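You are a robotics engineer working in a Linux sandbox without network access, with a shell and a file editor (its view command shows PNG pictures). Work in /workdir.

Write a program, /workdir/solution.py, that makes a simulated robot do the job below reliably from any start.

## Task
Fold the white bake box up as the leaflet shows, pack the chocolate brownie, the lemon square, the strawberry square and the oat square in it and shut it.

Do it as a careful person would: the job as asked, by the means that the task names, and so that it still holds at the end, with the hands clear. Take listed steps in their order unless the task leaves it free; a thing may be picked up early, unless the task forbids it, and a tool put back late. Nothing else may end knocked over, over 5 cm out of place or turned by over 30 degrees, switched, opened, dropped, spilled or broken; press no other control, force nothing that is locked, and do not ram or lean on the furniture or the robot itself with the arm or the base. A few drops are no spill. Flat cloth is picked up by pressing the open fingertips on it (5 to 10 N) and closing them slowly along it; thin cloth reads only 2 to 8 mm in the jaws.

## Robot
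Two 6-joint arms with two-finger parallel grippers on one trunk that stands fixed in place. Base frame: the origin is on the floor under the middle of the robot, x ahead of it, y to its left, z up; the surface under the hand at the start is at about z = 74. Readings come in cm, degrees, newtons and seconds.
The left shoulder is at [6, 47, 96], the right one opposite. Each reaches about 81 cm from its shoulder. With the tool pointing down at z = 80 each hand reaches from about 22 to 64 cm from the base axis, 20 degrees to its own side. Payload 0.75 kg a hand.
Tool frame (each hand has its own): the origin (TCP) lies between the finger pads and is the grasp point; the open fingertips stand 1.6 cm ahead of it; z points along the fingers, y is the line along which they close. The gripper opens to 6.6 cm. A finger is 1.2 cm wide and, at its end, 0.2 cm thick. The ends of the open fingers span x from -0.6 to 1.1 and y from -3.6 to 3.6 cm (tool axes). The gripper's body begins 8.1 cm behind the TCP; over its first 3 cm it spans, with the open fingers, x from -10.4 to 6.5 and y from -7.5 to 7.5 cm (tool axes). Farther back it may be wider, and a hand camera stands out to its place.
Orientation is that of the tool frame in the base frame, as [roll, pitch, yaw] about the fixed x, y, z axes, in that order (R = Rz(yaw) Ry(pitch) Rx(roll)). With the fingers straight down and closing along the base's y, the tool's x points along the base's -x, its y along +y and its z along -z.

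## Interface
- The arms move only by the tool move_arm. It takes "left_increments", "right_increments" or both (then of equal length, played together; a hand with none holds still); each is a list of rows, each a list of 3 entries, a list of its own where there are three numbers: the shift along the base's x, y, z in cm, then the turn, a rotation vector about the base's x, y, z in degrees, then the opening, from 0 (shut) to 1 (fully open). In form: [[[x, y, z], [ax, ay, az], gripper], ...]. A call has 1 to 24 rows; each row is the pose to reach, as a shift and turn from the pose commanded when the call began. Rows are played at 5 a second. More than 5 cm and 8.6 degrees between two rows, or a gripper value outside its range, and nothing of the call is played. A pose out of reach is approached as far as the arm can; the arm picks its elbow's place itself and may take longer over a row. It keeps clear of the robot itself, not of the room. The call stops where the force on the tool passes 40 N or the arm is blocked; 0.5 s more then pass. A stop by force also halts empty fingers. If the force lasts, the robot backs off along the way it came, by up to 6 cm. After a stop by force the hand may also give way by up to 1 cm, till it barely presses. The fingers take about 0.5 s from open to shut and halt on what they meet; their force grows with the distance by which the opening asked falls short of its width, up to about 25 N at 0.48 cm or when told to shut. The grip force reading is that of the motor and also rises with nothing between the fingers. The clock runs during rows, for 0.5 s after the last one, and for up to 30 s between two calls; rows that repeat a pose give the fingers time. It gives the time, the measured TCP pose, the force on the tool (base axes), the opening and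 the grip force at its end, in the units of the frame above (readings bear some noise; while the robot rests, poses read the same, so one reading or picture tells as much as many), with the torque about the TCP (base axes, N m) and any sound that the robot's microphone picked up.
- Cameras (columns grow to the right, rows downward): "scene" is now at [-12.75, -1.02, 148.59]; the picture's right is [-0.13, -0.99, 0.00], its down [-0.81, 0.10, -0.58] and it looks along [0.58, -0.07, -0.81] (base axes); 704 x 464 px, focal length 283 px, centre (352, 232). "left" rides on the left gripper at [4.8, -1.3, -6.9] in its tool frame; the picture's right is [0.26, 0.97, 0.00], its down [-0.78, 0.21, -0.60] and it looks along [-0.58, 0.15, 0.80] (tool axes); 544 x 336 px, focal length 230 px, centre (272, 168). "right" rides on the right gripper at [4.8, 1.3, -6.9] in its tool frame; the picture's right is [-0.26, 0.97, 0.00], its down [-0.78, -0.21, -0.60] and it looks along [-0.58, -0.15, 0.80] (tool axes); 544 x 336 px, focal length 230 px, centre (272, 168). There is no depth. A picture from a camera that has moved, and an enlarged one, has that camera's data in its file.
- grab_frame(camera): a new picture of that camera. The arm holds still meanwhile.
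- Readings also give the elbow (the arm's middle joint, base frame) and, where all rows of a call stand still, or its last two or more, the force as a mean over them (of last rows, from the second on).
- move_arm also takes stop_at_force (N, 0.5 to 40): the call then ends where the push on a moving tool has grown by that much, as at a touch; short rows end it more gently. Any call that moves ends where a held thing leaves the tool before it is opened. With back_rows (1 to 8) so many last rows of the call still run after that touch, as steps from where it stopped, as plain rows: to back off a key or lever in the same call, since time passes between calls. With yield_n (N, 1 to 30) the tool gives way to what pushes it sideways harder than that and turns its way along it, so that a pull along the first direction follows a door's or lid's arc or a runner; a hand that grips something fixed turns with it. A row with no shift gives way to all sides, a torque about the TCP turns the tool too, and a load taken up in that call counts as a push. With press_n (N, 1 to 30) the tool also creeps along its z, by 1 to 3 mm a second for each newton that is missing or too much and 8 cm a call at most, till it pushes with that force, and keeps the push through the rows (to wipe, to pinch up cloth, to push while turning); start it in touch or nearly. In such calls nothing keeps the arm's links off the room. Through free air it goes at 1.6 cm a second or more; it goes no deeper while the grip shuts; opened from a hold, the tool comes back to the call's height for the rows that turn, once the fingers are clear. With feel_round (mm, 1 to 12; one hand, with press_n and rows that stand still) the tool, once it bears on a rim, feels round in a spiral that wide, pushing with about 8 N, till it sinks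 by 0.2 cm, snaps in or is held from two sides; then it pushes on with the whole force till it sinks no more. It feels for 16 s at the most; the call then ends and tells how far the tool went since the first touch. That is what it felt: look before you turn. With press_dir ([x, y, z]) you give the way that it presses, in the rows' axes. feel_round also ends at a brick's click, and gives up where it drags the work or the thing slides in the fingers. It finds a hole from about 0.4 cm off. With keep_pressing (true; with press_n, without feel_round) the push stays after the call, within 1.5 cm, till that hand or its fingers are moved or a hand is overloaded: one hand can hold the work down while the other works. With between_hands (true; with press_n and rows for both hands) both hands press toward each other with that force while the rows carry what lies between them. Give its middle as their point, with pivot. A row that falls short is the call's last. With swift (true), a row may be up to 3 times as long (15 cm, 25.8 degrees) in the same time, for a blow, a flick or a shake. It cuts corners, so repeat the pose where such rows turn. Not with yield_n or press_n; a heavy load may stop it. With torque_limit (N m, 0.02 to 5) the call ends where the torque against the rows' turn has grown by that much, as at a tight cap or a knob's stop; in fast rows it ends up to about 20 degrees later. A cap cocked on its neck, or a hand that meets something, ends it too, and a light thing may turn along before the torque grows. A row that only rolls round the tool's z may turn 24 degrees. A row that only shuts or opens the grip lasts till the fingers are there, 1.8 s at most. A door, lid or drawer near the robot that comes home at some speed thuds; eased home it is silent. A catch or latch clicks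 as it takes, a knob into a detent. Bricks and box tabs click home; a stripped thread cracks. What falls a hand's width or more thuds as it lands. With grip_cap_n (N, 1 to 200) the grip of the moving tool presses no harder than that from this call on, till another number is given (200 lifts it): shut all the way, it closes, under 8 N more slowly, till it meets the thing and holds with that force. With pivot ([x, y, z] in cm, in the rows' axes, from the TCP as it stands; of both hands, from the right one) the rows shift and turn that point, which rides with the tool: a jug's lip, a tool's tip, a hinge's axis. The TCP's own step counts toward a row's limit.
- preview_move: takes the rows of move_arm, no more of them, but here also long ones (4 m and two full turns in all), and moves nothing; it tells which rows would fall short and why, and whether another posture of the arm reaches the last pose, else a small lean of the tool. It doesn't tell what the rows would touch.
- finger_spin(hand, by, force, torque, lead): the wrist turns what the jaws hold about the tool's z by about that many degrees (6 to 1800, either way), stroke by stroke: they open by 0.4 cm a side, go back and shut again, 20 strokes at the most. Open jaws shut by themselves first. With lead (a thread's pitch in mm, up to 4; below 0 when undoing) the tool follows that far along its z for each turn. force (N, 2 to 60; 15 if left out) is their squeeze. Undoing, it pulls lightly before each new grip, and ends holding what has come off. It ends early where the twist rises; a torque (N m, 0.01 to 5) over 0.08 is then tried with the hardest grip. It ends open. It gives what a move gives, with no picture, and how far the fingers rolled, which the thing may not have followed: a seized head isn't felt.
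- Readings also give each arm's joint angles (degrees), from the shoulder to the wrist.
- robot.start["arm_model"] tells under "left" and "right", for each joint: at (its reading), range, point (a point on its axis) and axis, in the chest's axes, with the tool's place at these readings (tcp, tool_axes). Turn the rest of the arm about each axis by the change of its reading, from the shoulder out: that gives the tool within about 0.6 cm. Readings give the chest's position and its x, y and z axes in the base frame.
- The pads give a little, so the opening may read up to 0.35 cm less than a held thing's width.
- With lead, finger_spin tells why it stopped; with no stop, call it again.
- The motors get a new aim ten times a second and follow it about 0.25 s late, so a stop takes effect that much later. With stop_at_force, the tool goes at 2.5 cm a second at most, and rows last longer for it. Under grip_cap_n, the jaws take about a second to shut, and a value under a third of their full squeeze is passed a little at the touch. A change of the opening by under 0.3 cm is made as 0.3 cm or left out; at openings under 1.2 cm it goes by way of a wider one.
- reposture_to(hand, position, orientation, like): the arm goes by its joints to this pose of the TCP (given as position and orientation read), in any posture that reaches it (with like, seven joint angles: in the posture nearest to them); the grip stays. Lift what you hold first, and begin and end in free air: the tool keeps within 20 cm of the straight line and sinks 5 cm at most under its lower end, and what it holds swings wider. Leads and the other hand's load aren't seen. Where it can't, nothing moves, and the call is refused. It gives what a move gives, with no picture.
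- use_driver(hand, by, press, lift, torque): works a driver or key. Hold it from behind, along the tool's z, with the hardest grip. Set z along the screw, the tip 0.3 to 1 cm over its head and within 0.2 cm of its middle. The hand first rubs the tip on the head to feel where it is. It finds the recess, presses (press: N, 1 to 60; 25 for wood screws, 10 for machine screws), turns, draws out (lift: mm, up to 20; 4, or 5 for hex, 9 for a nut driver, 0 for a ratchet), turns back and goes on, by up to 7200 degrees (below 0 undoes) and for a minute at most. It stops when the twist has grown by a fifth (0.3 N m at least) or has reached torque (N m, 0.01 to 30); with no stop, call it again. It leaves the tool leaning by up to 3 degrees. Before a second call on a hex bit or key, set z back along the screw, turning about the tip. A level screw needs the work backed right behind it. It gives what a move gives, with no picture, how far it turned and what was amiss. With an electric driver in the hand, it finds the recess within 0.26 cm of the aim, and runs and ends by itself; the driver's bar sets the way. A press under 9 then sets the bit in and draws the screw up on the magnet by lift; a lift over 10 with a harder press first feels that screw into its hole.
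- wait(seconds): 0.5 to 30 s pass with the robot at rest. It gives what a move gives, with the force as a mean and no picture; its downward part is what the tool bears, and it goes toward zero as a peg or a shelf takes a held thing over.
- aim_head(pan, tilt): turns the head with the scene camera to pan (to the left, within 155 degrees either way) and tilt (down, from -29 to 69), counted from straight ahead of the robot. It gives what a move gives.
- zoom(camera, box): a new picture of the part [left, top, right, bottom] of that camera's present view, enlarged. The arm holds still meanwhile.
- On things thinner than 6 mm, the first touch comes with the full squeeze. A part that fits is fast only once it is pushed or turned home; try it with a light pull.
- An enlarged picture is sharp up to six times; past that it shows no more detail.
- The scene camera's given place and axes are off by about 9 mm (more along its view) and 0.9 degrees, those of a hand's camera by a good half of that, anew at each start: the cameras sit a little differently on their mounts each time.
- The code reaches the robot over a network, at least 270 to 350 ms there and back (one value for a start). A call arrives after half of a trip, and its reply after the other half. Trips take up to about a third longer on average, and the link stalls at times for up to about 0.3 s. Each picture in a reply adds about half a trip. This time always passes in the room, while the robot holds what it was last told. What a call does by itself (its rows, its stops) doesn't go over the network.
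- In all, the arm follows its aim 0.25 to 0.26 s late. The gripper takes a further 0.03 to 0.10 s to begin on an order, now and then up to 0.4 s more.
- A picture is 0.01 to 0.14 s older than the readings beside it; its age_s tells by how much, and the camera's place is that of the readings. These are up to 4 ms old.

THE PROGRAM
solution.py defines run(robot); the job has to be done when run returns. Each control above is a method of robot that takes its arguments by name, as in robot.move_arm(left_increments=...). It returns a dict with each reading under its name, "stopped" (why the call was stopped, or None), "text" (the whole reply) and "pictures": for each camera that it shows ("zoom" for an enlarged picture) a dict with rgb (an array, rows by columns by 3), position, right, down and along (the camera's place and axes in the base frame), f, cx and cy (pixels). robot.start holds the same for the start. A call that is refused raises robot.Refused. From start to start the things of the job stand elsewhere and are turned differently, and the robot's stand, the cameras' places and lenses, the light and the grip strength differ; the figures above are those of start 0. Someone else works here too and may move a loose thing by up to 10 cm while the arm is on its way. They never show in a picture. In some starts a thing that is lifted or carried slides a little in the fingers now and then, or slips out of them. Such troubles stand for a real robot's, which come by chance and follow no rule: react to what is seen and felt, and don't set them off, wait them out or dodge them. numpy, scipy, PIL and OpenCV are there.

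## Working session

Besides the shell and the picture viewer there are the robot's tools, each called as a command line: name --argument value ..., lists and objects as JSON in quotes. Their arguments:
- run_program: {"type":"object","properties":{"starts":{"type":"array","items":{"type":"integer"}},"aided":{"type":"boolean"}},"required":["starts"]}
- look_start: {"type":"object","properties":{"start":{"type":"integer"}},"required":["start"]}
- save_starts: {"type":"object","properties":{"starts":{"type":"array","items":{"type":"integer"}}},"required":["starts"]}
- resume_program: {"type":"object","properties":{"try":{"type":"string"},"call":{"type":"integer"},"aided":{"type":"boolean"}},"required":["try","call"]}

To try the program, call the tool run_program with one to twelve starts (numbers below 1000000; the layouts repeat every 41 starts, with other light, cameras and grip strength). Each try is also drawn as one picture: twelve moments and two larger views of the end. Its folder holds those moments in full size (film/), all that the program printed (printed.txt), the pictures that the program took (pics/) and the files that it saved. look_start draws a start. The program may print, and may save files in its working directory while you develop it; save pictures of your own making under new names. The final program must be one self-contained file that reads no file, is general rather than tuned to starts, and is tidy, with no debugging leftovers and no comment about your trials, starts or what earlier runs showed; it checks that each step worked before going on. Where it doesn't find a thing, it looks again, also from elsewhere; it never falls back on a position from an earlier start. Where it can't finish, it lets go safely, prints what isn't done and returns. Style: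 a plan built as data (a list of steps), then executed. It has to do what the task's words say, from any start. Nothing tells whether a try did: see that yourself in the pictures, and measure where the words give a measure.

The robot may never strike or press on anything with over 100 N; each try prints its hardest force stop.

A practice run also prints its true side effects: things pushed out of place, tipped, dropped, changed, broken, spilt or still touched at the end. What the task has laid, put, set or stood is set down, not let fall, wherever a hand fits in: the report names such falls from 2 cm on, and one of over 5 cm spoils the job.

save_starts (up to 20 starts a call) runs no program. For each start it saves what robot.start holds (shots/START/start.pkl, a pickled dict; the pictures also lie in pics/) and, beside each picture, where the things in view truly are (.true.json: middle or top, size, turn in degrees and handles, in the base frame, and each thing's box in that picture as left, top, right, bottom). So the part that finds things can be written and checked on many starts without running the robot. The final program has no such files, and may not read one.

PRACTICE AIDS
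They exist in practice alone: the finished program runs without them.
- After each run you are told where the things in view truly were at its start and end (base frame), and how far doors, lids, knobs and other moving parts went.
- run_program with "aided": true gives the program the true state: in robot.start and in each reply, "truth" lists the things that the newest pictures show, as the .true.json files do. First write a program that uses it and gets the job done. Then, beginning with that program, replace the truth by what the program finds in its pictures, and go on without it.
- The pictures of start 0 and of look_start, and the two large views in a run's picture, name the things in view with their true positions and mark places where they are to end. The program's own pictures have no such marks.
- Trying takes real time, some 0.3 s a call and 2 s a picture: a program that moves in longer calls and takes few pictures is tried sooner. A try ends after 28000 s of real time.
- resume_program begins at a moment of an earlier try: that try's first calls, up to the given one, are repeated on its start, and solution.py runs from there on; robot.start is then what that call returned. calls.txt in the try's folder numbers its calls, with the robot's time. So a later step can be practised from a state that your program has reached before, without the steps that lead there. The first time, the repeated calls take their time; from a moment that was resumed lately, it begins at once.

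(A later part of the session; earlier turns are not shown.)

```bash
cd /workdir; cat src/dev.py mock.py ld.py main.py exp.py last.sh
```

```text
import pickle, builtins, os
np.set_printoptions(precision=2,suppress=True,linewidth=170)
_log=open('log.txt','w')
def log(*a,**k): builtins.print(*a,**k,file=_log,flush=True)
class Spy:
    def __init__(s,robot,n=0): s.r=robot; s.n=n; s.start=robot.start; s.Refused=robot.Refused; s.truth={}; s.note(robot.start)
    def note(s,r):
        for t in r.get('truth',[]): s.truth[t['name'].replace('white bake box','').strip() or 'box']=t
    def __getattr__(s,k):
        def f(**a):
            r=getattr(s.r,k)(**a); s.n+=k!='preview_move'; s.note(r)
            ex=[l for l in r['text'].split('\n') if not l.startswith(('time','left_','right_','chest','head','left joints','right joints'))]
            ex=[l for l in ex if not l.startswith('stops so far')]
            if ex and k not in('grab_frame','zoom'): log('  !!',s.n,' '.join(ex)[:200])
            return r
        return f
AB=lambda k:''.join(w[0] for w in k.split()) if k!='lid' else k
def tangles(B): return {k:t['now'] for k,t in B.rig.robot.truth.items() if 'now' in t}
def state(B,tag='',h=None):
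    T=B.rig.robot.truth; b=T.get('box'); s=''
    if h:
        a=B.arms[h]; n=a.now(a.wanted.side); RB=B.axes()
        f=lambda v,p:','.join('%.*f'%(p,x) for x in v); s='tip %s e %s w%.2f g%.0f F%s'%(f((n.tip-B.at(0,0))@RB,1),f((n.tcp-a.wanted.tcp)@RB,1),a.width,a.grip,f(np.array(B.rig.reply[h+'_ft_force'])@RB,0))
    if b: s+=' box %s%s'%(','.join('%.1f'%x for x in np.r_[b['centre'][:2],b['yaw']]-B.sight.place),' z%.1f t%d'%(b['centre'][2],b['tilt']) if b['tilt'] or b['centre'][2]>74.25 else '')
    now={AB(k):round(v) for k,v in tangles(B).items()}; old=getattr(B,'_old',{}); B._old=now
    log(B.rig.robot.n,tag,s,' '.join('%s=%d'%(k,v) for k,v in now.items() if v!=old.get(k,0)))
def cheat(B,place=False):
    if MOCK: return
    for k,v in tangles(B).items(): B.sight.expect_fold(k,v,.3)
def save(B,name):
    r=B.rig.robot; B.rig.robot=None; rep=B.rig.reply; B.rig.reply={k:v for k,v in rep.items() if k!='pictures'}
    D=dict(B={k:v for k,v in vars(B).items() if k not in('rig','sight','arms','overview','last_shot') and not callable(v)},sight=vars(B.sight),arms={h:{k:(vars(v) if k=='wanted' else v) for k,v in vars(a).items() if k!='sight'} for h,a in B.arms.items()},overview=vars(B.overview),n=r.n,truth=r.truth)
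    pickle.dump(D,open(name+'.pkl','wb')); B.rig.robot=r; log('SAVED',name,'call',r.n)
def jt(B,h):
    a=B.arms[h]; tcp,R,ax,pt=chain(h,a.q_read); r=B.rig.reply
    return -(np.cross(ax,(tcp-pt)/100)@r[h+'_ft_force']+ax@r[h+'_torque'])
def restore(B,path):
    D=pickle.load(open('/workdir/runs/'+path+'.pkl','rb')); vars(B).update(D['B']); vars(B.sight).update(D['sight'])
    for h,a in D['arms'].items(): 
        if a['trim'].shape[0]==3: t=a['trim']; a['trim']=np.array([t[2]-t[0],t[2]+t[0]])/2; a['direction']=a['direction']*1.
        a.pop('side_force',0); a.setdefault('extra',np.zeros(6)); vars(B.arms[h]).update(a); B.arms[h].wanted=Pose(**a['wanted'])
    B.overview=Shot.__new__(Shot); vars(B.overview).update(D['overview']); B.rig.robot.n=D['n']; B.rig.robot.truth={**D['truth'],**B.rig.robot.truth}
def observe(B,tip,toward,lean=35,h='right'):
    R=leaning(-toward,lean)@pointing_down(np.cross(UP,toward)*1.0)
    if (R[:,0]@toward)>0: R=leaning(-toward,lean)@pointing_down(-np.cross(UP,toward))
    B.travel(h,Pose(np.array(tip,float),R),14)
def peek(B,name,target,size=5,h='right'):
    L=vars(Spy).get('L') or {}; Spy.L=L
    if h and h not in L: L[h]=B.rig.shot(h)
    lens=L[h] if h else B.overview
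    if h: lens.arms={k:(a.q_read,a.width) for k,a in B.arms.items()}
    R,p=B.sight.camera(lens); s=(target-p)@R; uv=lens.pixels(s); W,H=lens.grey.shape[::-1]; hw=min(W/2,size*lens.f/s[2]); half=np.array([hw,hw*H/W]); uv=np.clip(uv,half,[W,H]-half)
    im=B.rig.robot.zoom(camera=h or 'scene',box=[*(uv-half),*(uv+half)])['pictures']['zoom']['rgb'].copy()
    cv2.putText(im,name,(4,22),0,.8,(0,255,0),2); B._pk=getattr(B,'_pk',0)+1; cv2.imwrite('pk%02d.png'%B._pk,im[...,::-1])
def keep(B,tag,h=None):
    shot=B.rig.shot(h) if h else B.rig.close_up(B.overview,B.corners())
    os.makedirs('keep',exist_ok=True)
    pickle.dump(dict(shot={k:v for k,v in vars(shot).items() if k not in('grey','blocked')},x=B.sight.x,P=B.sight.P,truth=B.rig.robot.truth),open('keep/%03d_%s_%s.pkl'%(B.rig.robot.n,tag,h),'wb'))
def sync(B,s=.7): cheat(B); B.sight.expect_place(B.sight.place,s)
def run(robot):
    B=Bench(Spy(robot))
    try: main(B)
    except Exception:
        import traceback; log(' | '.join(l.strip()[-90:] for l in traceback.format_exc().split('\n') if 'File' in l or not l.startswith(' '))[-500:])
        if os.getcwd()=='/tmp/mock': raise
        state(B,'crash')
JR=[]
_play=Rig.play
def _p(s,arms,rows,o):
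    try: return _play(s,arms,rows,o)
    finally:
        for a in arms:
            tcp,R,ax,pt=chain(a.hand,a.q_read); r=s.reply; h=a.hand
            JR.append(dict(n=s.robot.n,h=h,q=a.q_read,qc=inverse(h,*a.command,a.q_read),t=-(np.cross(ax,(tcp-pt)/100)@r[h+'_ft_force']+ax@r[h+'_torque']),d=a.direction,push=a.wanted.push,g=gravity_torques(h,a.q),trim=a.trim.copy()))
        pickle.dump(JR,open('jr.pkl','wb'))
Rig.play=_p
MOCK=os.getcwd()=='/tmp/mock'
def _check(B,h):
    if MOCK: return
    shot=B.rig.shot(h); os.makedirs('keep',exist_ok=True)
    pickle.dump(dict(shot={k:v for k,v in vars(shot).items() if k not in('grey','blocked')},x=B.sight.x.copy(),P=B.sight.P.copy(),truth=dict(B.rig.robot.truth)),open('keep/%03d_%s.pkl'%(B.rig.robot.n,h),'wb'))
    cheat(B); b=B.rig.robot.truth.get('box')
    if b and hasattr(B,'gauge'): B.sight.expect_place(np.r_[b['centre'][:2],b['yaw']]+B.gauge,.15)
    else: B.sight.expect_place(B.sight.place,.6)
Bench.check=_check
def gauge(B):
    b=B.rig.robot.truth.get('box'); B.gauge=(B.sight.place-np.r_[b['centre'][:2],b['yaw']])*[1,1,0] if b else np.zeros(3)

def crease(B,h,name,ep,edge,target,tries=7,goal=None):
    for k in range(tries):
        stroke(B,h,name,ep,np.array([*edge,0.]),goal or (target+7)/.59,-3)
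        B.check(h); a=lever_for(B,name,ep,np.array([*edge,0.])).start; state(B,' rest %.0f'%a)
        if os.getcwd()=='/tmp/mock': break
        if a>target-4: break
    else: raise Trouble('crease '+name)
"""kinematic stand-in for dry runs: python3 mock.py [start] [ckpt]"""
import sys,os,json,pickle,numpy as np,cv2,gc
n=sys.argv[1] if len(sys.argv)>1 else '8'
os.makedirs('/tmp/mock',exist_ok=True); src=open('/workdir/solution.py').read(); os.chdir('/tmp/mock')
import types; M=types.ModuleType('sol'); sys.modules['sol']=M; exec(compile(src,'/workdir/solution.py','exec'),M.__dict__)
LIM=[]
class Robot:
    class Refused(Exception): pass
    def __init__(s):
        s.start=pickle.load(open(f'/workdir/shots/{n}/start.pkl','rb')); T=json.load(open(f'/workdir/shots/{n}/pics/000_scene.true.json'))['things']
        s.start['truth']=T; b=T[0]; s.place=[*b['centre'][:2],b['yaw']]; S=M.Sight(); s.arms={h:M.Arm(h,S,s.start) for h in M.SIDE}
        s.lens={h:M.Shot(s.start['pictures'][h],h,s.arms) for h in M.SIDE}; s.pose={h:M.forward(h,a.q_read) for h,a in s.arms.items()}; s.q={h:a.q_read for h,a in s.arms.items()}; s.g={h:1 for h in M.SIDE}; s.first=True; s.B=None
    def bench(s):
        if s.B is None:
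            s.B=[o for o in gc.get_objects() if isinstance(o,M.Bench)][0]
        return s.B
    def reply(s):
        r=dict(stopped=None,text='time')
        for h,(p,R) in s.pose.items():
            q=s.q[h]=M.inverse(h,p,R,s.q[h])
            if (q<M.JOINT_LOW).any() or (q>M.JOINT_HIGH).any(): LIM.append((s.B.rig.robot.n,h,np.degrees(q).round()))
            r.update({h+'_position':list(p),h+'_orientation':list(M.Rotation.from_matrix(R).as_euler('xyz',degrees=True)),h+'_joint angles':list(np.degrees(np.insert(q,2,0))),h+'_width':s.g[h]*6.6,h+'_gripper_force':0,h+'_ft_force':[0,0,0],h+'_torque':[0,0,0]})
        return r
    def move_arm(s,**k):
        s.bench()
        for h in M.SIDE:
            rows=k.get(h+'_increments')
            if rows:
                assert len(rows)<=24; p,R=s.pose[h]
                for d,a,g in rows: s.pose[h]=(p+d,M.rotation(np.radians(a))@R); s.g[h]=g; r=s.reply()
        for h,a in s.B.arms.items():
            if h+'_increments' in k:
                q=a.q_wanted-s.B.sight.offsets(h); p,R=M.forward(h,q)
                r.update({h+'_position':list(p),h+'_orientation':list(M.Rotation.from_matrix(R).as_euler('xyz',degrees=True)),h+'_width':a.wanted.opening})
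        return r
    def reposture_to(s,hand,position,orientation,like=None): s.pose[hand]=(np.array(position),M.Rotation.from_euler('xyz',orientation,degrees=True).as_matrix()); return s.reply()
    def aim_head(s,**k): s.bench(); return s.reply()
    def wait(s,**k): return s.reply()
    def render(s,pic,W,H,R,p):
        B=s.bench(); known=B.sight.place.any(); place=B.sight.place if known else s.place; im=np.full((H,W,3),60,np.uint8); RB=M.about_z(np.radians(place[2]))
        R0,p0=R,p; hand=pic.get('hand'); R,p=B.sight.camera(M.Shot(dict(pic,rgb=im,position=p,right=R[:,0],down=R[:,1],along=R[:,2]),hand,B.arms))
        for pan,Rp,t in zip(M.PANELS.values(),*M.panel_frames(B.sight.folds)):
            X=(np.c_[pan.outline,np.full(len(pan.outline),.15)]@Rp.T+t)@RB.T+[*place[:2],74]; d=(X-p)@R
            if d[:,2].min()>.5: cv2.fillPoly(im,[np.int32((d[:,:2]/d[:,2:]*pic['f']+[pic['cx']-.5,pic['cy']-.5])*16)],(220,220,220),cv2.LINE_AA,4)
        return dict(pic,rgb=im,position=p0,right=R0[:,0],down=R0[:,1],along=R0[:,2])
    def grab_frame(s,camera):
        pic=s.start['pictures'][camera]
        if camera=='scene': return dict(text='',pictures={camera:s.render(pic,704,464,np.array([pic['right'],pic['down'],pic['along']]).T,np.array(pic['position']))})
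        p,R=s.pose[camera]; L=s.lens[camera]; return dict(text='',pictures={camera:s.render(dict(pic,hand=camera),544,336,R@L.R,p+R@L.p)})
    def zoom(s,camera,box):
        pic=s.start['pictures']['scene']; k=704/(box[2]-box[0]); z=dict(pic,f=pic['f']*k,cx=(pic['cx']-box[0])*k,cy=(pic['cy']-box[1])*k)
        return dict(text='',pictures={'zoom':s.render(z,704,464,np.array([pic['right'],pic['down'],pic['along']]).T,np.array(pic['position']))})
M.Sight.see=(lambda f:lambda S,sh:(setattr(sh,'found',(0,0)),True)[1] if len(sys.argv)<3 else f(S,sh))(M.Sight.see)
R=Robot()
def rs(B,p,f=M.restore):
    f(B,p)
    for h,a in B.arms.items(): R.pose[h]=a.command; R.q[h]=a.q_read
M.restore=rs
M.run(R); print('mock ok; limit rows',len(LIM),LIM[:1],sorted({l[0] for l in LIM})[:12])
import pickle,sys,types,numpy as np,os
os.makedirs('/tmp/mock',exist_ok=True); src=open('/workdir/solution.py').read(); os.chdir('/tmp/mock')
M=types.ModuleType('sol'); sys.modules['sol']=M; exec(compile(src,'/workdir/solution.py','exec'),M.__dict__)
globals().update({k:v for k,v in vars(M).items() if not k.startswith('__')})
class R0:
    def __init__(s,n=4): s.start=pickle.load(open(f'/workdir/shots/{n}/start.pkl','rb'))
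def bench(place,folds={},n=4):
    B=Bench(R0(n)); B.sight.expect_place(place,.1)
    for k in PANELS:
        if AB(k) in folds: B.sight.expect_fold(k,folds[AB(k)],.1)
    return B
TRAY=dict(ls=89,rs=89,lfe=88,rfe=88,lbe=91,rbe=91,fw=89,wt=86,iw=93)
import json,glob
def things(n):
    T=json.load(open(glob.glob(f'/workdir/shots/{n}/pics/*scene.true.json')[0])); T=T if isinstance(T,list) else T['things']
    return {t['name']:t for t in T}
def kept(f):
    D=pickle.load(open(f,'rb')); d=D['shot']; s=Shot.__new__(Shot); vars(s).update(d)
    s.white,s.card=whiteness(s.rgb); s.blocked=np.zeros(s.card.shape,np.uint8)
    S=Sight(); S.x,S.P=D['x'].copy(),D['P'].copy(); return s,S,D['truth']

def overlay(S,s,x=None):
    x=S.x if x is None else x; im=s.rgb[...,::-1].copy(); im[s.blocked>0]//=2; ev=S.evidence(s,x); uv=S.outline(s,*S.eye(s,x),x[S.PART['folds']])[1]
    for (u,v),e in zip(uv,ev):
        if e==e: cv2.circle(im,(int(u*8),int(v*8)),10,(0,255*float(e),255*float(1-e)),-1,cv2.LINE_AA,3)
    return im
def mont(ims,c=2,k=1):
    H=max(i.shape[0] for i in ims); W=max(i.shape[1] for i in ims); ims=[cv2.copyMakeBorder(i,0,H-i.shape[0],0,W-i.shape[1],0) for i in ims]; ims+=[ims[0]*0]*(-len(ims)%c)
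    cv2.imwrite('/tmp/m.png',cv2.resize(np.vstack([np.hstack(ims[i:i+c]) for i in range(0,len(ims),c)]),None,fx=k,fy=k,interpolation=cv2.INTER_AREA))
def layout(n):
    T={}
    for f in glob.glob(f'/workdir/shots/{n}/pics/*.true.json'):
        for t in json.load(open(f))['things']: T[t['name']]=t
    if 'slate board' not in T:
        c=np.array([t['centre'] for k,t in T.items() if k in TINTS]); d=np.linalg.svd(c-c.mean(0))[2][0]
        T['slate board']=dict(centre=[*c.mean(0)[:2].round(1),74.6],yaw=round(bearing(d)+90))
    return T
def main(B):
    restore(B,'084_start4/bowed'); cheat(B)
    L=B.arms['left']
    dy=-0.4
    for y,z in ((-11.5,9.4),(-9.3,9.2),(-8.0,8.3),(-6.9,7.9)):
        B.move('right',at_front(B,y+dy,z),step=.8); state(B,'tuck','right')
    peek(B,'tucked',B.at(0,-5,6),10,None)
    for l,y,z in ((76,-6.9,7.0),(80,-7.1,6.4),(83,-7.4,6.4)):
        B.rig.move({'left':[bowing(B,l)],'right':[at_front(B,y+dy,z)]},spin=2,step=.5); state(B,'bow','left'); state(B,'','right')
    peek(B,'in',B.at(0,-5,6),10,None)
    B.move('right',at_front(B,-8.5+dy,6.7),at_front(B,-14,7),step=1); state(B,'off','right')
    save(B,'in')
    walk(B,'bow',[bowing(B,87),bowing(B,91),bowing(B,95)],spin=2)
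    peek(B,'down',B.at(0,0,5),14,None)
    save(B,'down')
    p=L.wanted.but(push=np.zeros(3))
    B.move('left',p.shifted(B.way(0,.6)+UP*.6),p.shifted(B.way(0,2)+UP*3),step=.5); state(B,'left off','left')
    peek(B,'free',B.at(0,0,5),14,None)
    for _ in range(2):
        B.rig.robot.wait(seconds=30); B.check('right'); B.check('left'); state(B,'later')
    peek(B,'later',B.at(0,0,5),14,None); peek(B,'later',B.at(0,-8,5),9,'right')
    save(B,'shut')
def again(B,h,*p,**k):
    for i in range(3):
        try: return B.move(h,*p,**k)
        except Trouble as e:
            if 'held thing' not in str(e): raise
def bring(B,goal):
    for k in range(3):
        B.slide('left',np.array(goal,float),(0,11.4),24); B.check(None); state(B,'place %s'%B.sight.place)
        if abs(B.sight.place[2]-goal[2])<4 and np.linalg.norm(B.sight.place[:2]-goal[:2])<1.5: break
def main(B):
    restore(B,'084_start4/bowed'); cheat(B)
    L=B.arms['left']
    dy=-0.4
    for y,z in ((-11.5,9.4),(-9.3,9.2),(-8.0,8.3),(-6.9,7.9)):
        B.move('right',at_front(B,y+dy,z),step=.8); state(B,'tuck','right')
    peek(B,'tucked',B.at(0,-5,6),10,None)
    for l,y,z in ((76,-6.9,7.0),(80,-7.1,6.4),(83,-7.4,6.4)):
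        B.rig.move({'left':[bowing(B,l)],'right':[at_front(B,y+dy,z)]},spin=2,step=.5); state(B,'bow','left'); state(B,'','right')
    peek(B,'in',B.at(0,-5,6),10,None)
    B.move('right',at_front(B,-8.5+dy,6.7),at_front(B,-14,7),step=1); state(B,'off','right')
    save(B,'in')
    walk(B,'bow',[bowing(B,87),bowing(B,91),bowing(B,95)],spin=2)
    peek(B,'down',B.at(0,0,5),14,None)
    save(B,'down')
    p=L.wanted.but(push=np.zeros(3))
    B.move('left',p.shifted(B.way(0,.6)+UP*.6),p.shifted(B.way(0,2)+UP*3),step=.5); state(B,'left off','left')
    peek(B,'free',B.at(0,0,5),14,None)
    for _ in range(2):
        B.rig.robot.wait(seconds=30); B.check('right'); B.check('left'); state(B,'later')
    peek(B,'later',B.at(0,0,5),14,None); peek(B,'later',B.at(0,-8,5),9,'right')
    save(B,'shut')
#!/bin/bash
d=$(ls -dt /workdir/runs/* | head -1); echo $d; cat $d/log.txt; tail -5 $d/printed.txt
```

```bash
cd /workdir; ls runs/063* runs/066* old; cut -c1-150 runs/063_start4/log.txt; echo; cut -c1-150 runs/064_start4/log.txt; echo; cut -c1-150 runs/065_start4/log.txt; echo; cut -c1-150 runs/066_start4/log.txt
```

```text
old:
exp_click.py
exp_close.py
exp_ears2.py
exp_front1.py
exp_roll1.py
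exp_roll2.py
exp_trial.py
fitf.py
fitf2.py
lib0.py
ov.py
prim.py
src1

runs/063_start4:
calls.txt
film
film.png
jr.pkl
keep
log.txt
near.pkl
pics
pk01.png
pk02.png
pk03.png
pk04.png
pk05.png
pk06.png
pk07.png
printed.txt
r263.pkl
rolled.pkl
solution.py

runs/066_start4:
calls.txt
film
film.png
jr.pkl
log.txt
pics
pk01.png
pk02.png
pressed.pkl
printed.txt
rolled.pkl
solution.py
371 slid tip -3.4,-5.1,0.3 e -0.2,0.1,-0.0 w6.56 g0 F-4,1,14 box -2.0,-14.1,-1.7 ls=82 rs=83 lbe=113 rbe=101 lfe=83
373 place [35.57 16.39 -0.72]  box 0.5,0.2,-0.3 lbe=93 rbe=91
376 slid tip -0.9,9.3,0.3 e -0.2,0.1,-0.0 w6.56 g0 F-3,-0,14 box -0.1,-1.6,0.7 
378 place [35.02 14.61 -0.29]  box 0.5,0.2,0.3 rfe=83
SAVED near call 378
slack [6, 13, 11, 13, 18, 21, 19, 14, 9]
holder 1.9318377866022995 [-0.   -0.42 -0.91] [-0.   -0.91  0.42]
380 held tip -0.1,1.2,0.5 e -0.1,0.1,-0.1 w6.56 g0 F-2,1,10 box 0.5,0.2,0.3 fw=44
384 before tip -1.0,-12.6,1.7 e 0.0,-0.0,-0.0 w6.60 g0 F-2,-4,1 box 0.5,0.1,0.1 
385 before tip -1.0,-12.5,1.7 e 0.0,-0.0,-0.0 w6.60 g0 F-2,-2,1 box 0.5,0.1,0.1 
386 raise tip -1.0,-8.9,4.0 e 0.0,-0.2,-0.1 w6.60 g0 F-3,-9,0 box 0.5,0.1,0.1 fw=90 rfe=90 rs=82 lfe=90
388 178 tip -0.7,-8.8,3.8 e 0.3,-0.1,-0.0 w4.52 g1 F2,3,-1 box 0.6,0.2,0.1 ls=81
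389 195 tip -0.6,-8.8,3.2 e 0.4,-0.1,0.3 w4.28 g2 F-3,-8,3 box 0.6,0.2,0.1 fw=91 wt=6 rfe=92 iw=97 lfe=92
390 212 tip -0.6,-8.8,3.2 e 0.4,-0.0,0.8 w3.92 g4 F-5,-13,9 box 0.6,0.2,0.1 ls=82 rfe=94 iw=104 lfe=93
392 228 tip -0.5,-8.7,3.0 e 0.5,0.1,0.9 w3.20 g6 F-4,-11,8 box 0.6,0.2,0.1 fw=90 wt=9 ls=83 rfe=90 iw=116 rs=83 lfe=90
393 242 tip -0.5,-8.7,3.0 e 0.4,0.2,1.1 w2.76 g14 F-3,-11,9 box 0.6,0.2,0.1 wt=16 ls=84 iw=118 rs=84
395 254 tip -0.5,-8.7,3.0 e 0.4,0.3,1.1 w2.32 g12 F-2,-7,7 box 0.6,0.2,0.1 wt=22 ls=85 iw=121 rs=85
396 263 tip -0.5,-8.7,3.0 e 0.4,0.3,1.2 w1.84 g13 F-2,-8,8 box 0.6,0.2,0.1 wt=28 ls=86 iw=126 rs=86
SAVED r263 call 397
398 squeezed tip -0.5,-8.6,3.0 e 0.5,0.2,1.2 w1.16 g20 F1,1,2 box 0.6,0.2,0.1 wt=45 ls=87 iw=124 rs=87
400 pressed tip -0.5,-8.6,2.9 e 0.5,0.0,1.7 w0.80 g33 F-4,-6,23 box 0.6,0.2,0.1 fw=91 wt=57 ls=88 iw=122 rs=88
402 open tip -0.9,-9.5,1.9 e 0.1,0.1,0.1 w2.64 g0 F2,6,-2 box 0.6,0.2,0.1 fw=90 wt=41 iw=121
SAVED rolled call 403

holder 1.3875310086361 [-0.   -0.42 -0.91] [-0.   -0.91  0.42]
385 before tip -1.4,-12.5,1.8 e 0.0,0.1,0.0 w6.60 g0 F-2,-3,2 box 0.4,-0.0,0.1 fw=44
386 raise tip -1.4,-9.1,4.0 e 0.1,-0.2,-0.1 w6.60 g0 F-3,-8,-0 box 0.4,-0.0,0.1 fw=88 rfe=89 rs=82 lfe=89
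387 178 tip -1.3,-9.1,3.6 e 0.2,-0.0,-0.0 w4.68 g0 F3,3,-3 box 0.5,0.1,0.1 ls=81 iw=88
388 195 tip -1.2,-8.9,3.1 e 0.3,0.0,0.2 w4.40 g0 F-4,-7,3 box 0.5,0.1,0.1 fw=90 wt=6 rfe=90 iw=98 lfe=90
389 212 tip -1.1,-8.8,2.8 e 0.4,0.1,0.6 w3.92 g2 F-4,-10,5 box 0.5,0.1,0.1 fw=91 wt=7 ls=82 rfe=91 iw=109 lfe=91
390 226 tip -1.1,-8.8,2.9 e 0.3,0.2,1.0 w3.68 g4 F-3,-8,7 box 0.5,0.1,0.1 wt=12 ls=83 iw=111 rs=83
391 down tip -1.1,-8.7,2.9 e 0.4,0.3,1.9 w3.52 g10 F-5,-12,14 box 0.5,0.1,0.1 wt=18 ls=84 iw=116 rs=84
SAVED down call 391
392 gap tip -1.1,-8.8,2.7 e 0.4,0.4,1.8 w2.84 g12 F1,3,9 box 0.5,0.1,0.1 fw=90 wt=22 ls=85 rfe=90 iw=120 rs=85 lfe=90
393 gap tip -1.1,-8.8,2.7 e 0.4,0.4,1.7 w2.04 g13 F-2,-4,1 box 0.5,0.1,0.1 wt=28 ls=86 iw=126 rs=86
394 squeezed 12 tip -1.1,-8.8,2.6 e 0.4,0.4,1.6 w1.72 g10 F-1,-5,-1 box 0.5,0.1,0.1 wt=35 ls=87 iw=125 rs=87
396 squeezed tip -1.0,-8.7,2.5 e 0.5,0.1,1.5 w0.96 g20 F-4,-9,5 box 0.5,0.1,0.1 fw=91 wt=53 iw=123
397 eased tip -1.0,-8.8,2.0 e 0.5,0.1,1.0 w1.28 g14 F-5,-16,8 box 0.5,0.1,0.1 fw=90 wt=49 ls=88 rs=88
  !! 398 stopped in row 2 (right hand): the held thing left the tool; the commanded pose is now the measured one
Traceback (most recent call last): | File "solution.py", line 1183, in run | File "solution.py", line 1270, in main | File "solution.py", line 1258, i
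398 crash  box 0.5,0.2,0.1 wt=52 iw=122

393 squeezed tip -1.1,-8.8,2.7 e 0.4,-0.0,0.7 w0.88 g32 F4,6,3 box 0.5,0.1,0.1 ls=87 iw=124 rs=87 lfe=90
394 free tip -1.1,-8.8,2.7 e 0.4,-0.0,0.7 w0.80 g33 F3,6,-1 box 0.4,0.2,0.1 z74.3 t1 ls=88 iw=121 rs=88 bw=-1
presser 1.1864829846442762 [-0.32 -0.56 -0.77] [ 0.1  -0.82  0.56]
presser 1.3200049116728012 [-0.32 -0.56 -0.77] [ 0.1  -0.82  0.56]
SAVED ready call 396
399 over tip 5.9,-8.3,6.3 e -0.1,0.1,0.0 w0.00 g26 F5,-3,-3 box 0.4,0.0,0.3 z74.3 t1 wt=58
401 press 5 tip 5.8,-8.1,5.4 e -0.2,0.2,0.1 w0.00 g26 F-4,3,6 box 0.4,0.0,0.3 z74.3 t1 fw=90 wt=59
402 press 10 tip 5.9,-8.1,5.4 e -0.1,0.1,0.1 w0.00 g26 F-0,1,11 box 0.4,0.0,0.3 z74.3 t1 
403 press 15 tip 5.9,-8.2,5.4 e -0.1,0.1,0.1 w0.00 g26 F-1,1,13 box 0.4,0.0,0.3 z74.3 t1 iw=120
404 press 20 tip 5.9,-8.2,5.4 e -0.1,0.1,0.1 w0.00 g26 F0,1,18 box 0.4,-0.1,0.3 z74.3 t1 
405 press 27 tip 5.9,-8.2,5.4 e -0.1,0.1,0.1 w0.00 g26 F-1,1,24 box 0.4,-0.1,0.3 z74.3 t1 
406 press 34 tip 5.9,-8.2,5.4 e -0.1,0.1,0.1 w0.00 g26 F-3,1,30 box 0.4,-0.1,0.3 z74.3 t1 
SAVED pressed call 407
408 eased tip -1.2,-9.4,2.7 e 0.3,-0.0,0.7 w1.60 g0 F-1,-4,-2 box 0.4,-0.1,0.3 wt=71 iw=103 bw=0
409 off tip 8.5,-3.8,11.7 e -0.0,-0.0,0.1 w0.00 g26 F0,-1,-2 box 0.4,-0.3,0.3 fw=89 wt=54 iw=111
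410 open tip -1.4,-11.1,2.1 e 0.1,-0.0,0.1 w6.48 g1 F-4,-9,1 box 0.4,0.3,0.3 fw=58 wt=33 ls=87 iw=84 rs=87 lbe=92
SAVED rolled call 411

presser 1.3841505578005675 [-0.32 -0.56 -0.77] [ 0.1  -0.82  0.56]
398 press tip 6.1,-8.1,5.4 e 0.1,0.1,0.1 w0.00 g26 F-1,2,6 box 0.4,0.0,0.3 z74.3 t1 fw=90 wt=58
399 cap5 tip -1.2,-9.0,3.2 e 0.4,-0.0,0.7 w0.88 g7 F-2,-5,-4 box 0.3,-0.1,0.3 z74.6 t3 wt=59 iw=120 bw=0
400 press 12 w0.88 g6 tip 6.2,-8.2,5.5 e 0.2,0.0,0.3 w0.00 g26 F2,0,13 box 0.4,-0.1,-0.7 z74.7 t3 wt=60 bw=-1
401 press 17 w0.88 g6 tip 6.3,-8.2,5.5 e 0.3,-0.0,0.3 w0.00 g26 F2,1,16 box 0.4,0.0,-0.7 z74.8 t4 iw=119
402 press 22 w0.88 g6 tip 6.3,-8.2,5.5 e 0.3,0.0,0.3 w0.00 g26 F3,-1,20 box 0.4,0.0,-0.7 z74.8 t4 wt=61 bw=0
403 press 27 w0.88 g6 tip 6.3,-8.2,5.4 e 0.3,0.0,0.3 w0.00 g26 F-0,2,24 box 0.4,-0.1,-0.7 z74.8 t4 iw=118
404 press 31 w0.88 g7 tip 6.3,-8.1,5.4 e 0.3,0.1,0.2 w0.00 g26 F-2,2,25 box 0.4,-0.1,-0.7 z74.7 t4 wt=63 iw=117 bw=1
405 press 35 w0.88 g8 tip 6.4,-8.1,5.3 e 0.3,0.1,0.1 w0.00 g26 F1,-0,29 box 0.5,-0.1,-0.7 z74.7 t4 wt=74 iw=107
  !! 406 heard: click, click
406 press 38 w0.92 g6 tip 6.4,-8.1,5.2 e 0.4,0.1,0.0 w0.00 g26 F3,-1,33 box 0.5,-0.1,-0.7 z74.7 t4 wt=80 ls=89 iw=100 rs=89
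SAVED pressed call 407
408 eased tip -1.4,-9.5,1.8 e 0.2,-0.2,-0.2 w1.60 g0 F-2,-6,1 box 0.4,-0.1,-0.7 wt=86 iw=95 bw=0
409 off tip 8.6,-3.7,11.7 e 0.1,0.0,0.1 w0.00 g26 F0,0,-3 box 0.4,-0.1,-0.7 fw=89 iw=93
410 open tip -1.5,-11.0,2.0 e 0.1,0.0,0.0 w6.52 g0 F-4,-9,0 box 0.4,-0.1,-0.7 
SAVED rolled call 411
```

```bash
cd /workdir; cut -c1-130 runs/082_start4/log.txt; echo; cut -c1-130 runs/084_start4/log.txt; echo;  cut -c1-130 runs/086_start4/log.txt
```

```text
726 held tip -0.1,-7.9,5.6 e -0.1,-0.1,0.0 w6.56 g0 F-1,-3,14 box 0.5,0.3,0.0 fw=90
730 scoop tip -0.1,30.0,3.9 e -0.1,0.3,0.2 w0.00 g21 F3,4,-3 box 0.5,0.3,0.0 lf=75 lid=6
731 scoop tip -0.1,27.8,9.1 e -0.1,0.3,0.1 w0.00 g22 F2,5,-2 box 0.5,0.3,0.0 lf=58 lid=16
732 scoop tip -0.0,23.9,13.4 e -0.0,0.3,0.2 w0.00 g22 F-2,2,-1 box 0.6,0.3,-1.0 lid=44
733 scoop tip -0.0,18.8,16.0 e -0.0,0.2,0.2 w0.00 g22 F-1,2,-1 box 0.6,0.3,-1.0 lid=68
734 scoop tip 0.0,13.1,16.5 e 0.0,0.1,-0.1 w0.00 g22 F-3,2,2 box 0.6,0.3,-1.0 lid=92
735 scoop tip 0.0,10.2,16.2 e -0.0,0.1,0.0 w0.00 g22 F-3,3,4 box 0.6,0.3,-1.0 rbe=100 lid=101
736 back tip -0.1,21.3,14.7 e -0.1,0.0,0.0 w0.00 g22 F0,-1,1 box 0.6,0.3,-1.0 lbe=93 lid=62
737 back tip -0.1,29.0,12.5 e -0.1,-0.1,0.3 w0.00 g22 F-1,-1,-3 box 0.6,0.3,-1.0 lid=43
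SAVED half call 737
738 under tip -0.1,24.3,7.9 e -0.1,0.1,0.2 w0.00 g22 F3,1,-4 box 0.6,0.3,-1.0 
739 under tip -0.0,16.3,13.1 e -0.0,0.1,0.2 w0.00 g22 F-1,0,-3 box 0.6,0.3,-1.0 bw=4 lid=76
740 down tip -0.2,15.5,8.0 e -0.2,0.2,-0.0 w0.00 g22 F-2,2,2 box 0.6,0.3,-1.0 rbe=91 lid=74
741 down tip -0.2,15.0,4.0 e -0.2,0.2,0.0 w0.00 g22 F-2,3,1 box 0.6,0.3,-1.0 bw=2 lid=75
742 down tip -0.3,14.5,1.6 e -0.3,0.2,-0.1 w0.00 g22 F-3,0,3 box 0.6,0.3,-1.0 
743 lift tip -0.2,14.3,2.7 e -0.2,0.3,-0.1 w0.00 g21 F2,1,-4 box 0.6,0.3,-1.0 bw=6 lid=74
744 lift tip 0.1,13.0,4.8 e 0.0,0.3,0.1 w0.00 g21 F-0,4,-3 box 0.6,0.3,-1.0 bw=9 rbe=92 lid=94
745 lift tip 0.5,11.1,6.2 e 0.5,0.6,0.3 w0.00 g22 F1,7,-0 box 0.6,0.3,-1.0 bw=28 lbe=138 rbe=137 llw=105 lid=92 rlw=105
746 lower tip -0.3,13.4,4.4 e -0.3,0.2,-0.2 w0.00 g22 F2,1,1 box 0.6,0.3,-1.0 bw=16 lbe=93 rbe=92 llw=96 lid=81 rlw=96
747 lower tip -0.5,16.1,1.0 e -0.4,0.2,-0.2 w0.00 g22 F1,-1,1 box 0.6,0.3,-1.0 bw=11 rbe=91 lid=58
SAVED standing call 747
748 push tip -0.3,13.5,0.3 e -0.2,0.8,-0.3 w0.00 g21 F-4,14,5 box 0.6,0.3,-1.0 fw=91 bw=9 lid=72
749 push tip 0.1,12.8,1.9 e 0.1,0.8,-0.2 w0.00 g22 F-0,11,-1 box 0.8,0.1,-1.0 bw=29 lid=51
750 push tip 0.1,11.0,3.5 e 0.1,0.5,0.1 w0.00 g22 F1,4,-3 box 0.8,0.1,-1.0 fw=90 bw=59 lid=50
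751 push tip 0.0,9.3,3.9 e -0.0,0.4,-0.0 w0.00 g22 F-3,6,3 box 0.8,0.1,-1.0 bw=83
SAVED pushed call 752
753 ease tip -0.3,11.4,2.8 e -0.3,0.2,-0.1 w0.00 g22 F1,-1,0 box 0.8,0.1,-1.0 bw=51 lfe=91
754 ease tip -0.2,20.4,3.4 e -0.2,-0.0,0.2 w0.00 g22 F2,-1,-5 box 0.8,0.1,-1.0 bw=38
SAVED raised call 755

760 stop tip 0.0,-9.4,3.9 e 0.0,-0.1,0.1 w6.56 g0 F-2,-4,2 box 0.5,0.3,0.0 fw=89 lfe=90
764 push tip -0.3,11.6,2.0 e -0.3,0.2,-0.3 w0.00 g22 F1,-0,1 box 0.4,0.5,1.0 bw=46 lid=49
765 push tip -0.3,10.0,3.3 e -0.3,0.0,-0.1 w0.00 g22 F-2,3,2 box 0.4,0.4,1.0 fw=90 bw=75
766 open tip -0.1,9.9,3.5 e -0.1,-0.1,0.1 w6.60 g0 F3,1,-4 box 0.4,0.4,0.0 bw=76 lbe=89 rbe=88 lid=57
767 open tip -0.3,9.4,3.6 e -0.3,0.0,0.0 w6.60 g1 F-1,4,-3 box 0.4,0.4,0.0 bw=84 rbe=89
768 open tip -0.2,8.9,3.7 e -0.2,0.1,0.1 w6.60 g1 F-1,5,-1 box 0.4,0.3,0.0 bw=90 lbe=90 rbe=90
769 bow tip -0.2,8.9,3.6 e -0.2,0.1,-0.1 w6.60 g1 F-1,5,-2 box 0.4,0.3,0.0 lid=60
770 bow tip -0.2,8.9,3.6 e -0.2,0.1,-0.1 w6.60 g1 F-0,6,-3 box 0.5,0.3,0.0 lid=70
772 off tip 0.1,-11.8,7.5 e 0.1,0.2,0.1 w6.56 g0 F1,1,-3 box 0.5,-0.1,0.0 fw=89 bw=89
SAVED bowed call 772
773 tuck tip -0.1,-10.0,7.3 e -0.1,-0.0,0.2 w6.56 g0 F-2,-5,0 box 0.5,-0.2,0.0 lf=65
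774 tuck tip -0.0,-8.8,6.5 e -0.0,-0.1,0.2 w6.56 g0 F-2,-6,0 box 0.5,-0.3,0.0 lf=88 lid=69
775 tuck tip -0.0,-7.2,6.1 e -0.0,-0.1,0.1 w6.56 g0 F-2,-5,2 box 0.5,-0.3,0.0 bw=88 lf=110
777 bow tip 0.0,8.3,4.4 e -0.0,-0.5,0.8 w6.56 g0 F-6,6,8 box 0.6,-0.5,0.0 bw=90 lf=115 lid=68
778 in tip 0.3,8.1,4.7 e 0.2,-0.7,1.1 w6.56 g0 F-5,6,11 box 0.8,-0.9,0.0 lf=105 lid=71
779 over tip 0.1,-7.5,8.5 e 0.1,-0.7,-0.6 w6.56 g0 F-4,-12,-2 box 1.0,-1.6,0.0 bw=85 lbe=89 rbe=89 lf=140 lid=73 rlw=95
SAVED in call 780
781 press tip 0.3,-7.1,5.7 e 0.3,-0.1,0.1 w6.56 g0 F0,-1,0 box 1.1,-1.1,1.0 bw=86 lf=131 lid=78
782 press tip 0.2,-7.2,5.4 e 0.2,-0.2,-0.2 w6.56 g0 F1,0,0 box 1.1,-1.1,1.0 lf=128
783 press tip -0.1,-7.6,4.6 e -0.1,-0.6,-1.0 w6.56 g0 F0,-2,1 box 1.0,-1.1,0.0 lf=119 lid=79
784 left off tip 0.0,10.9,6.8 e 0.0,0.0,0.2 w6.56 g0 F2,-3,-2 box 1.0,-1.1,0.0 lf=117 lid=78
788 free  box 1.1,-0.3,0.0 lf=76 lid=54
790 later  box 0.5,0.2,0.0 
792 later  box 0.5,0.2,0.0 
SAVED shut call 793

773 tuck tip 0.0,-12.3,9.0 e 0.0,0.1,-0.0 w6.56 g0 F3,3,-2 box 0.5,-0.2,0.0 bw=88
774 tuck tip 0.0,-10.2,9.0 e 0.0,0.0,0.2 w6.56 g0 F-2,-3,1 box 0.5,-0.3,0.0 
775 tuck tip 0.1,-9.0,8.1 e 0.1,-0.1,0.1 w6.56 g0 F-3,-4,3 box 0.5,-0.5,0.0 bw=85 lf=82 lid=73
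776 tuck tip 0.1,-7.9,7.7 e 0.1,-0.2,0.1 w6.56 g0 F-2,-6,2 box 0.5,-0.5,0.0 lf=104 lid=72
778 bow tip 0.0,8.6,4.1 e 0.0,-0.3,0.4 w6.56 g0 F-1,3,0 box 0.6,-0.5,0.0 lf=107 lid=74
778  tip 0.2,-7.8,6.9 e 0.2,-0.1,0.2 w6.56 g0 F1,-1,1 box 0.6,-0.5,0.0 
779 bow tip 0.1,8.5,4.0 e 0.1,-0.3,0.4 w6.56 g1 F-3,4,2 box 0.6,-0.4,0.0 bw=86 lid=78
779  tip 0.2,-8.0,6.2 e 0.2,-0.0,0.2 w6.56 g0 F1,-1,2 box 0.6,-0.4,0.0 
780 bow tip 0.1,8.5,4.0 e 0.1,-0.3,0.3 w6.56 g0 F-3,5,2 box 0.6,-0.4,0.0 lf=101 lid=82
780  tip 0.0,-8.4,5.9 e 0.0,-0.1,-0.1 w6.56 g0 F4,1,-3 box 0.6,-0.4,0.0 
782 off tip -0.0,-14.3,6.7 e -0.0,0.1,0.0 w6.56 g0 F3,4,-2 box 0.6,-0.5,0.0 lf=92 rlw=95
SAVED in call 782
783 bow tip 0.1,8.3,4.0 e 0.1,-0.5,0.4 w6.56 g0 F-3,4,3 box 0.6,-0.6,0.0 bw=87 lf=91 lid=85
784 bow tip 0.1,8.3,4.0 e 0.1,-0.5,0.4 w6.56 g0 F-4,4,4 box 0.6,-0.6,0.0 lf=90 lid=88
785 bow tip 0.1,8.2,4.0 e 0.1,-0.6,0.4 w6.56 g0 F-3,5,4 box 0.6,-0.6,0.0 bw=88 lf=88 lid=91
SAVED down call 786
787 left off tip 0.1,10.9,6.7 e 0.0,0.1,0.1 w6.56 g0 F1,-2,-2 box 0.6,-0.6,0.0 lbe=89 lid=92
791 later  box 0.5,0.2,0.0 
794 later  box 0.5,0.2,0.0 
SAVED shut call 797
```

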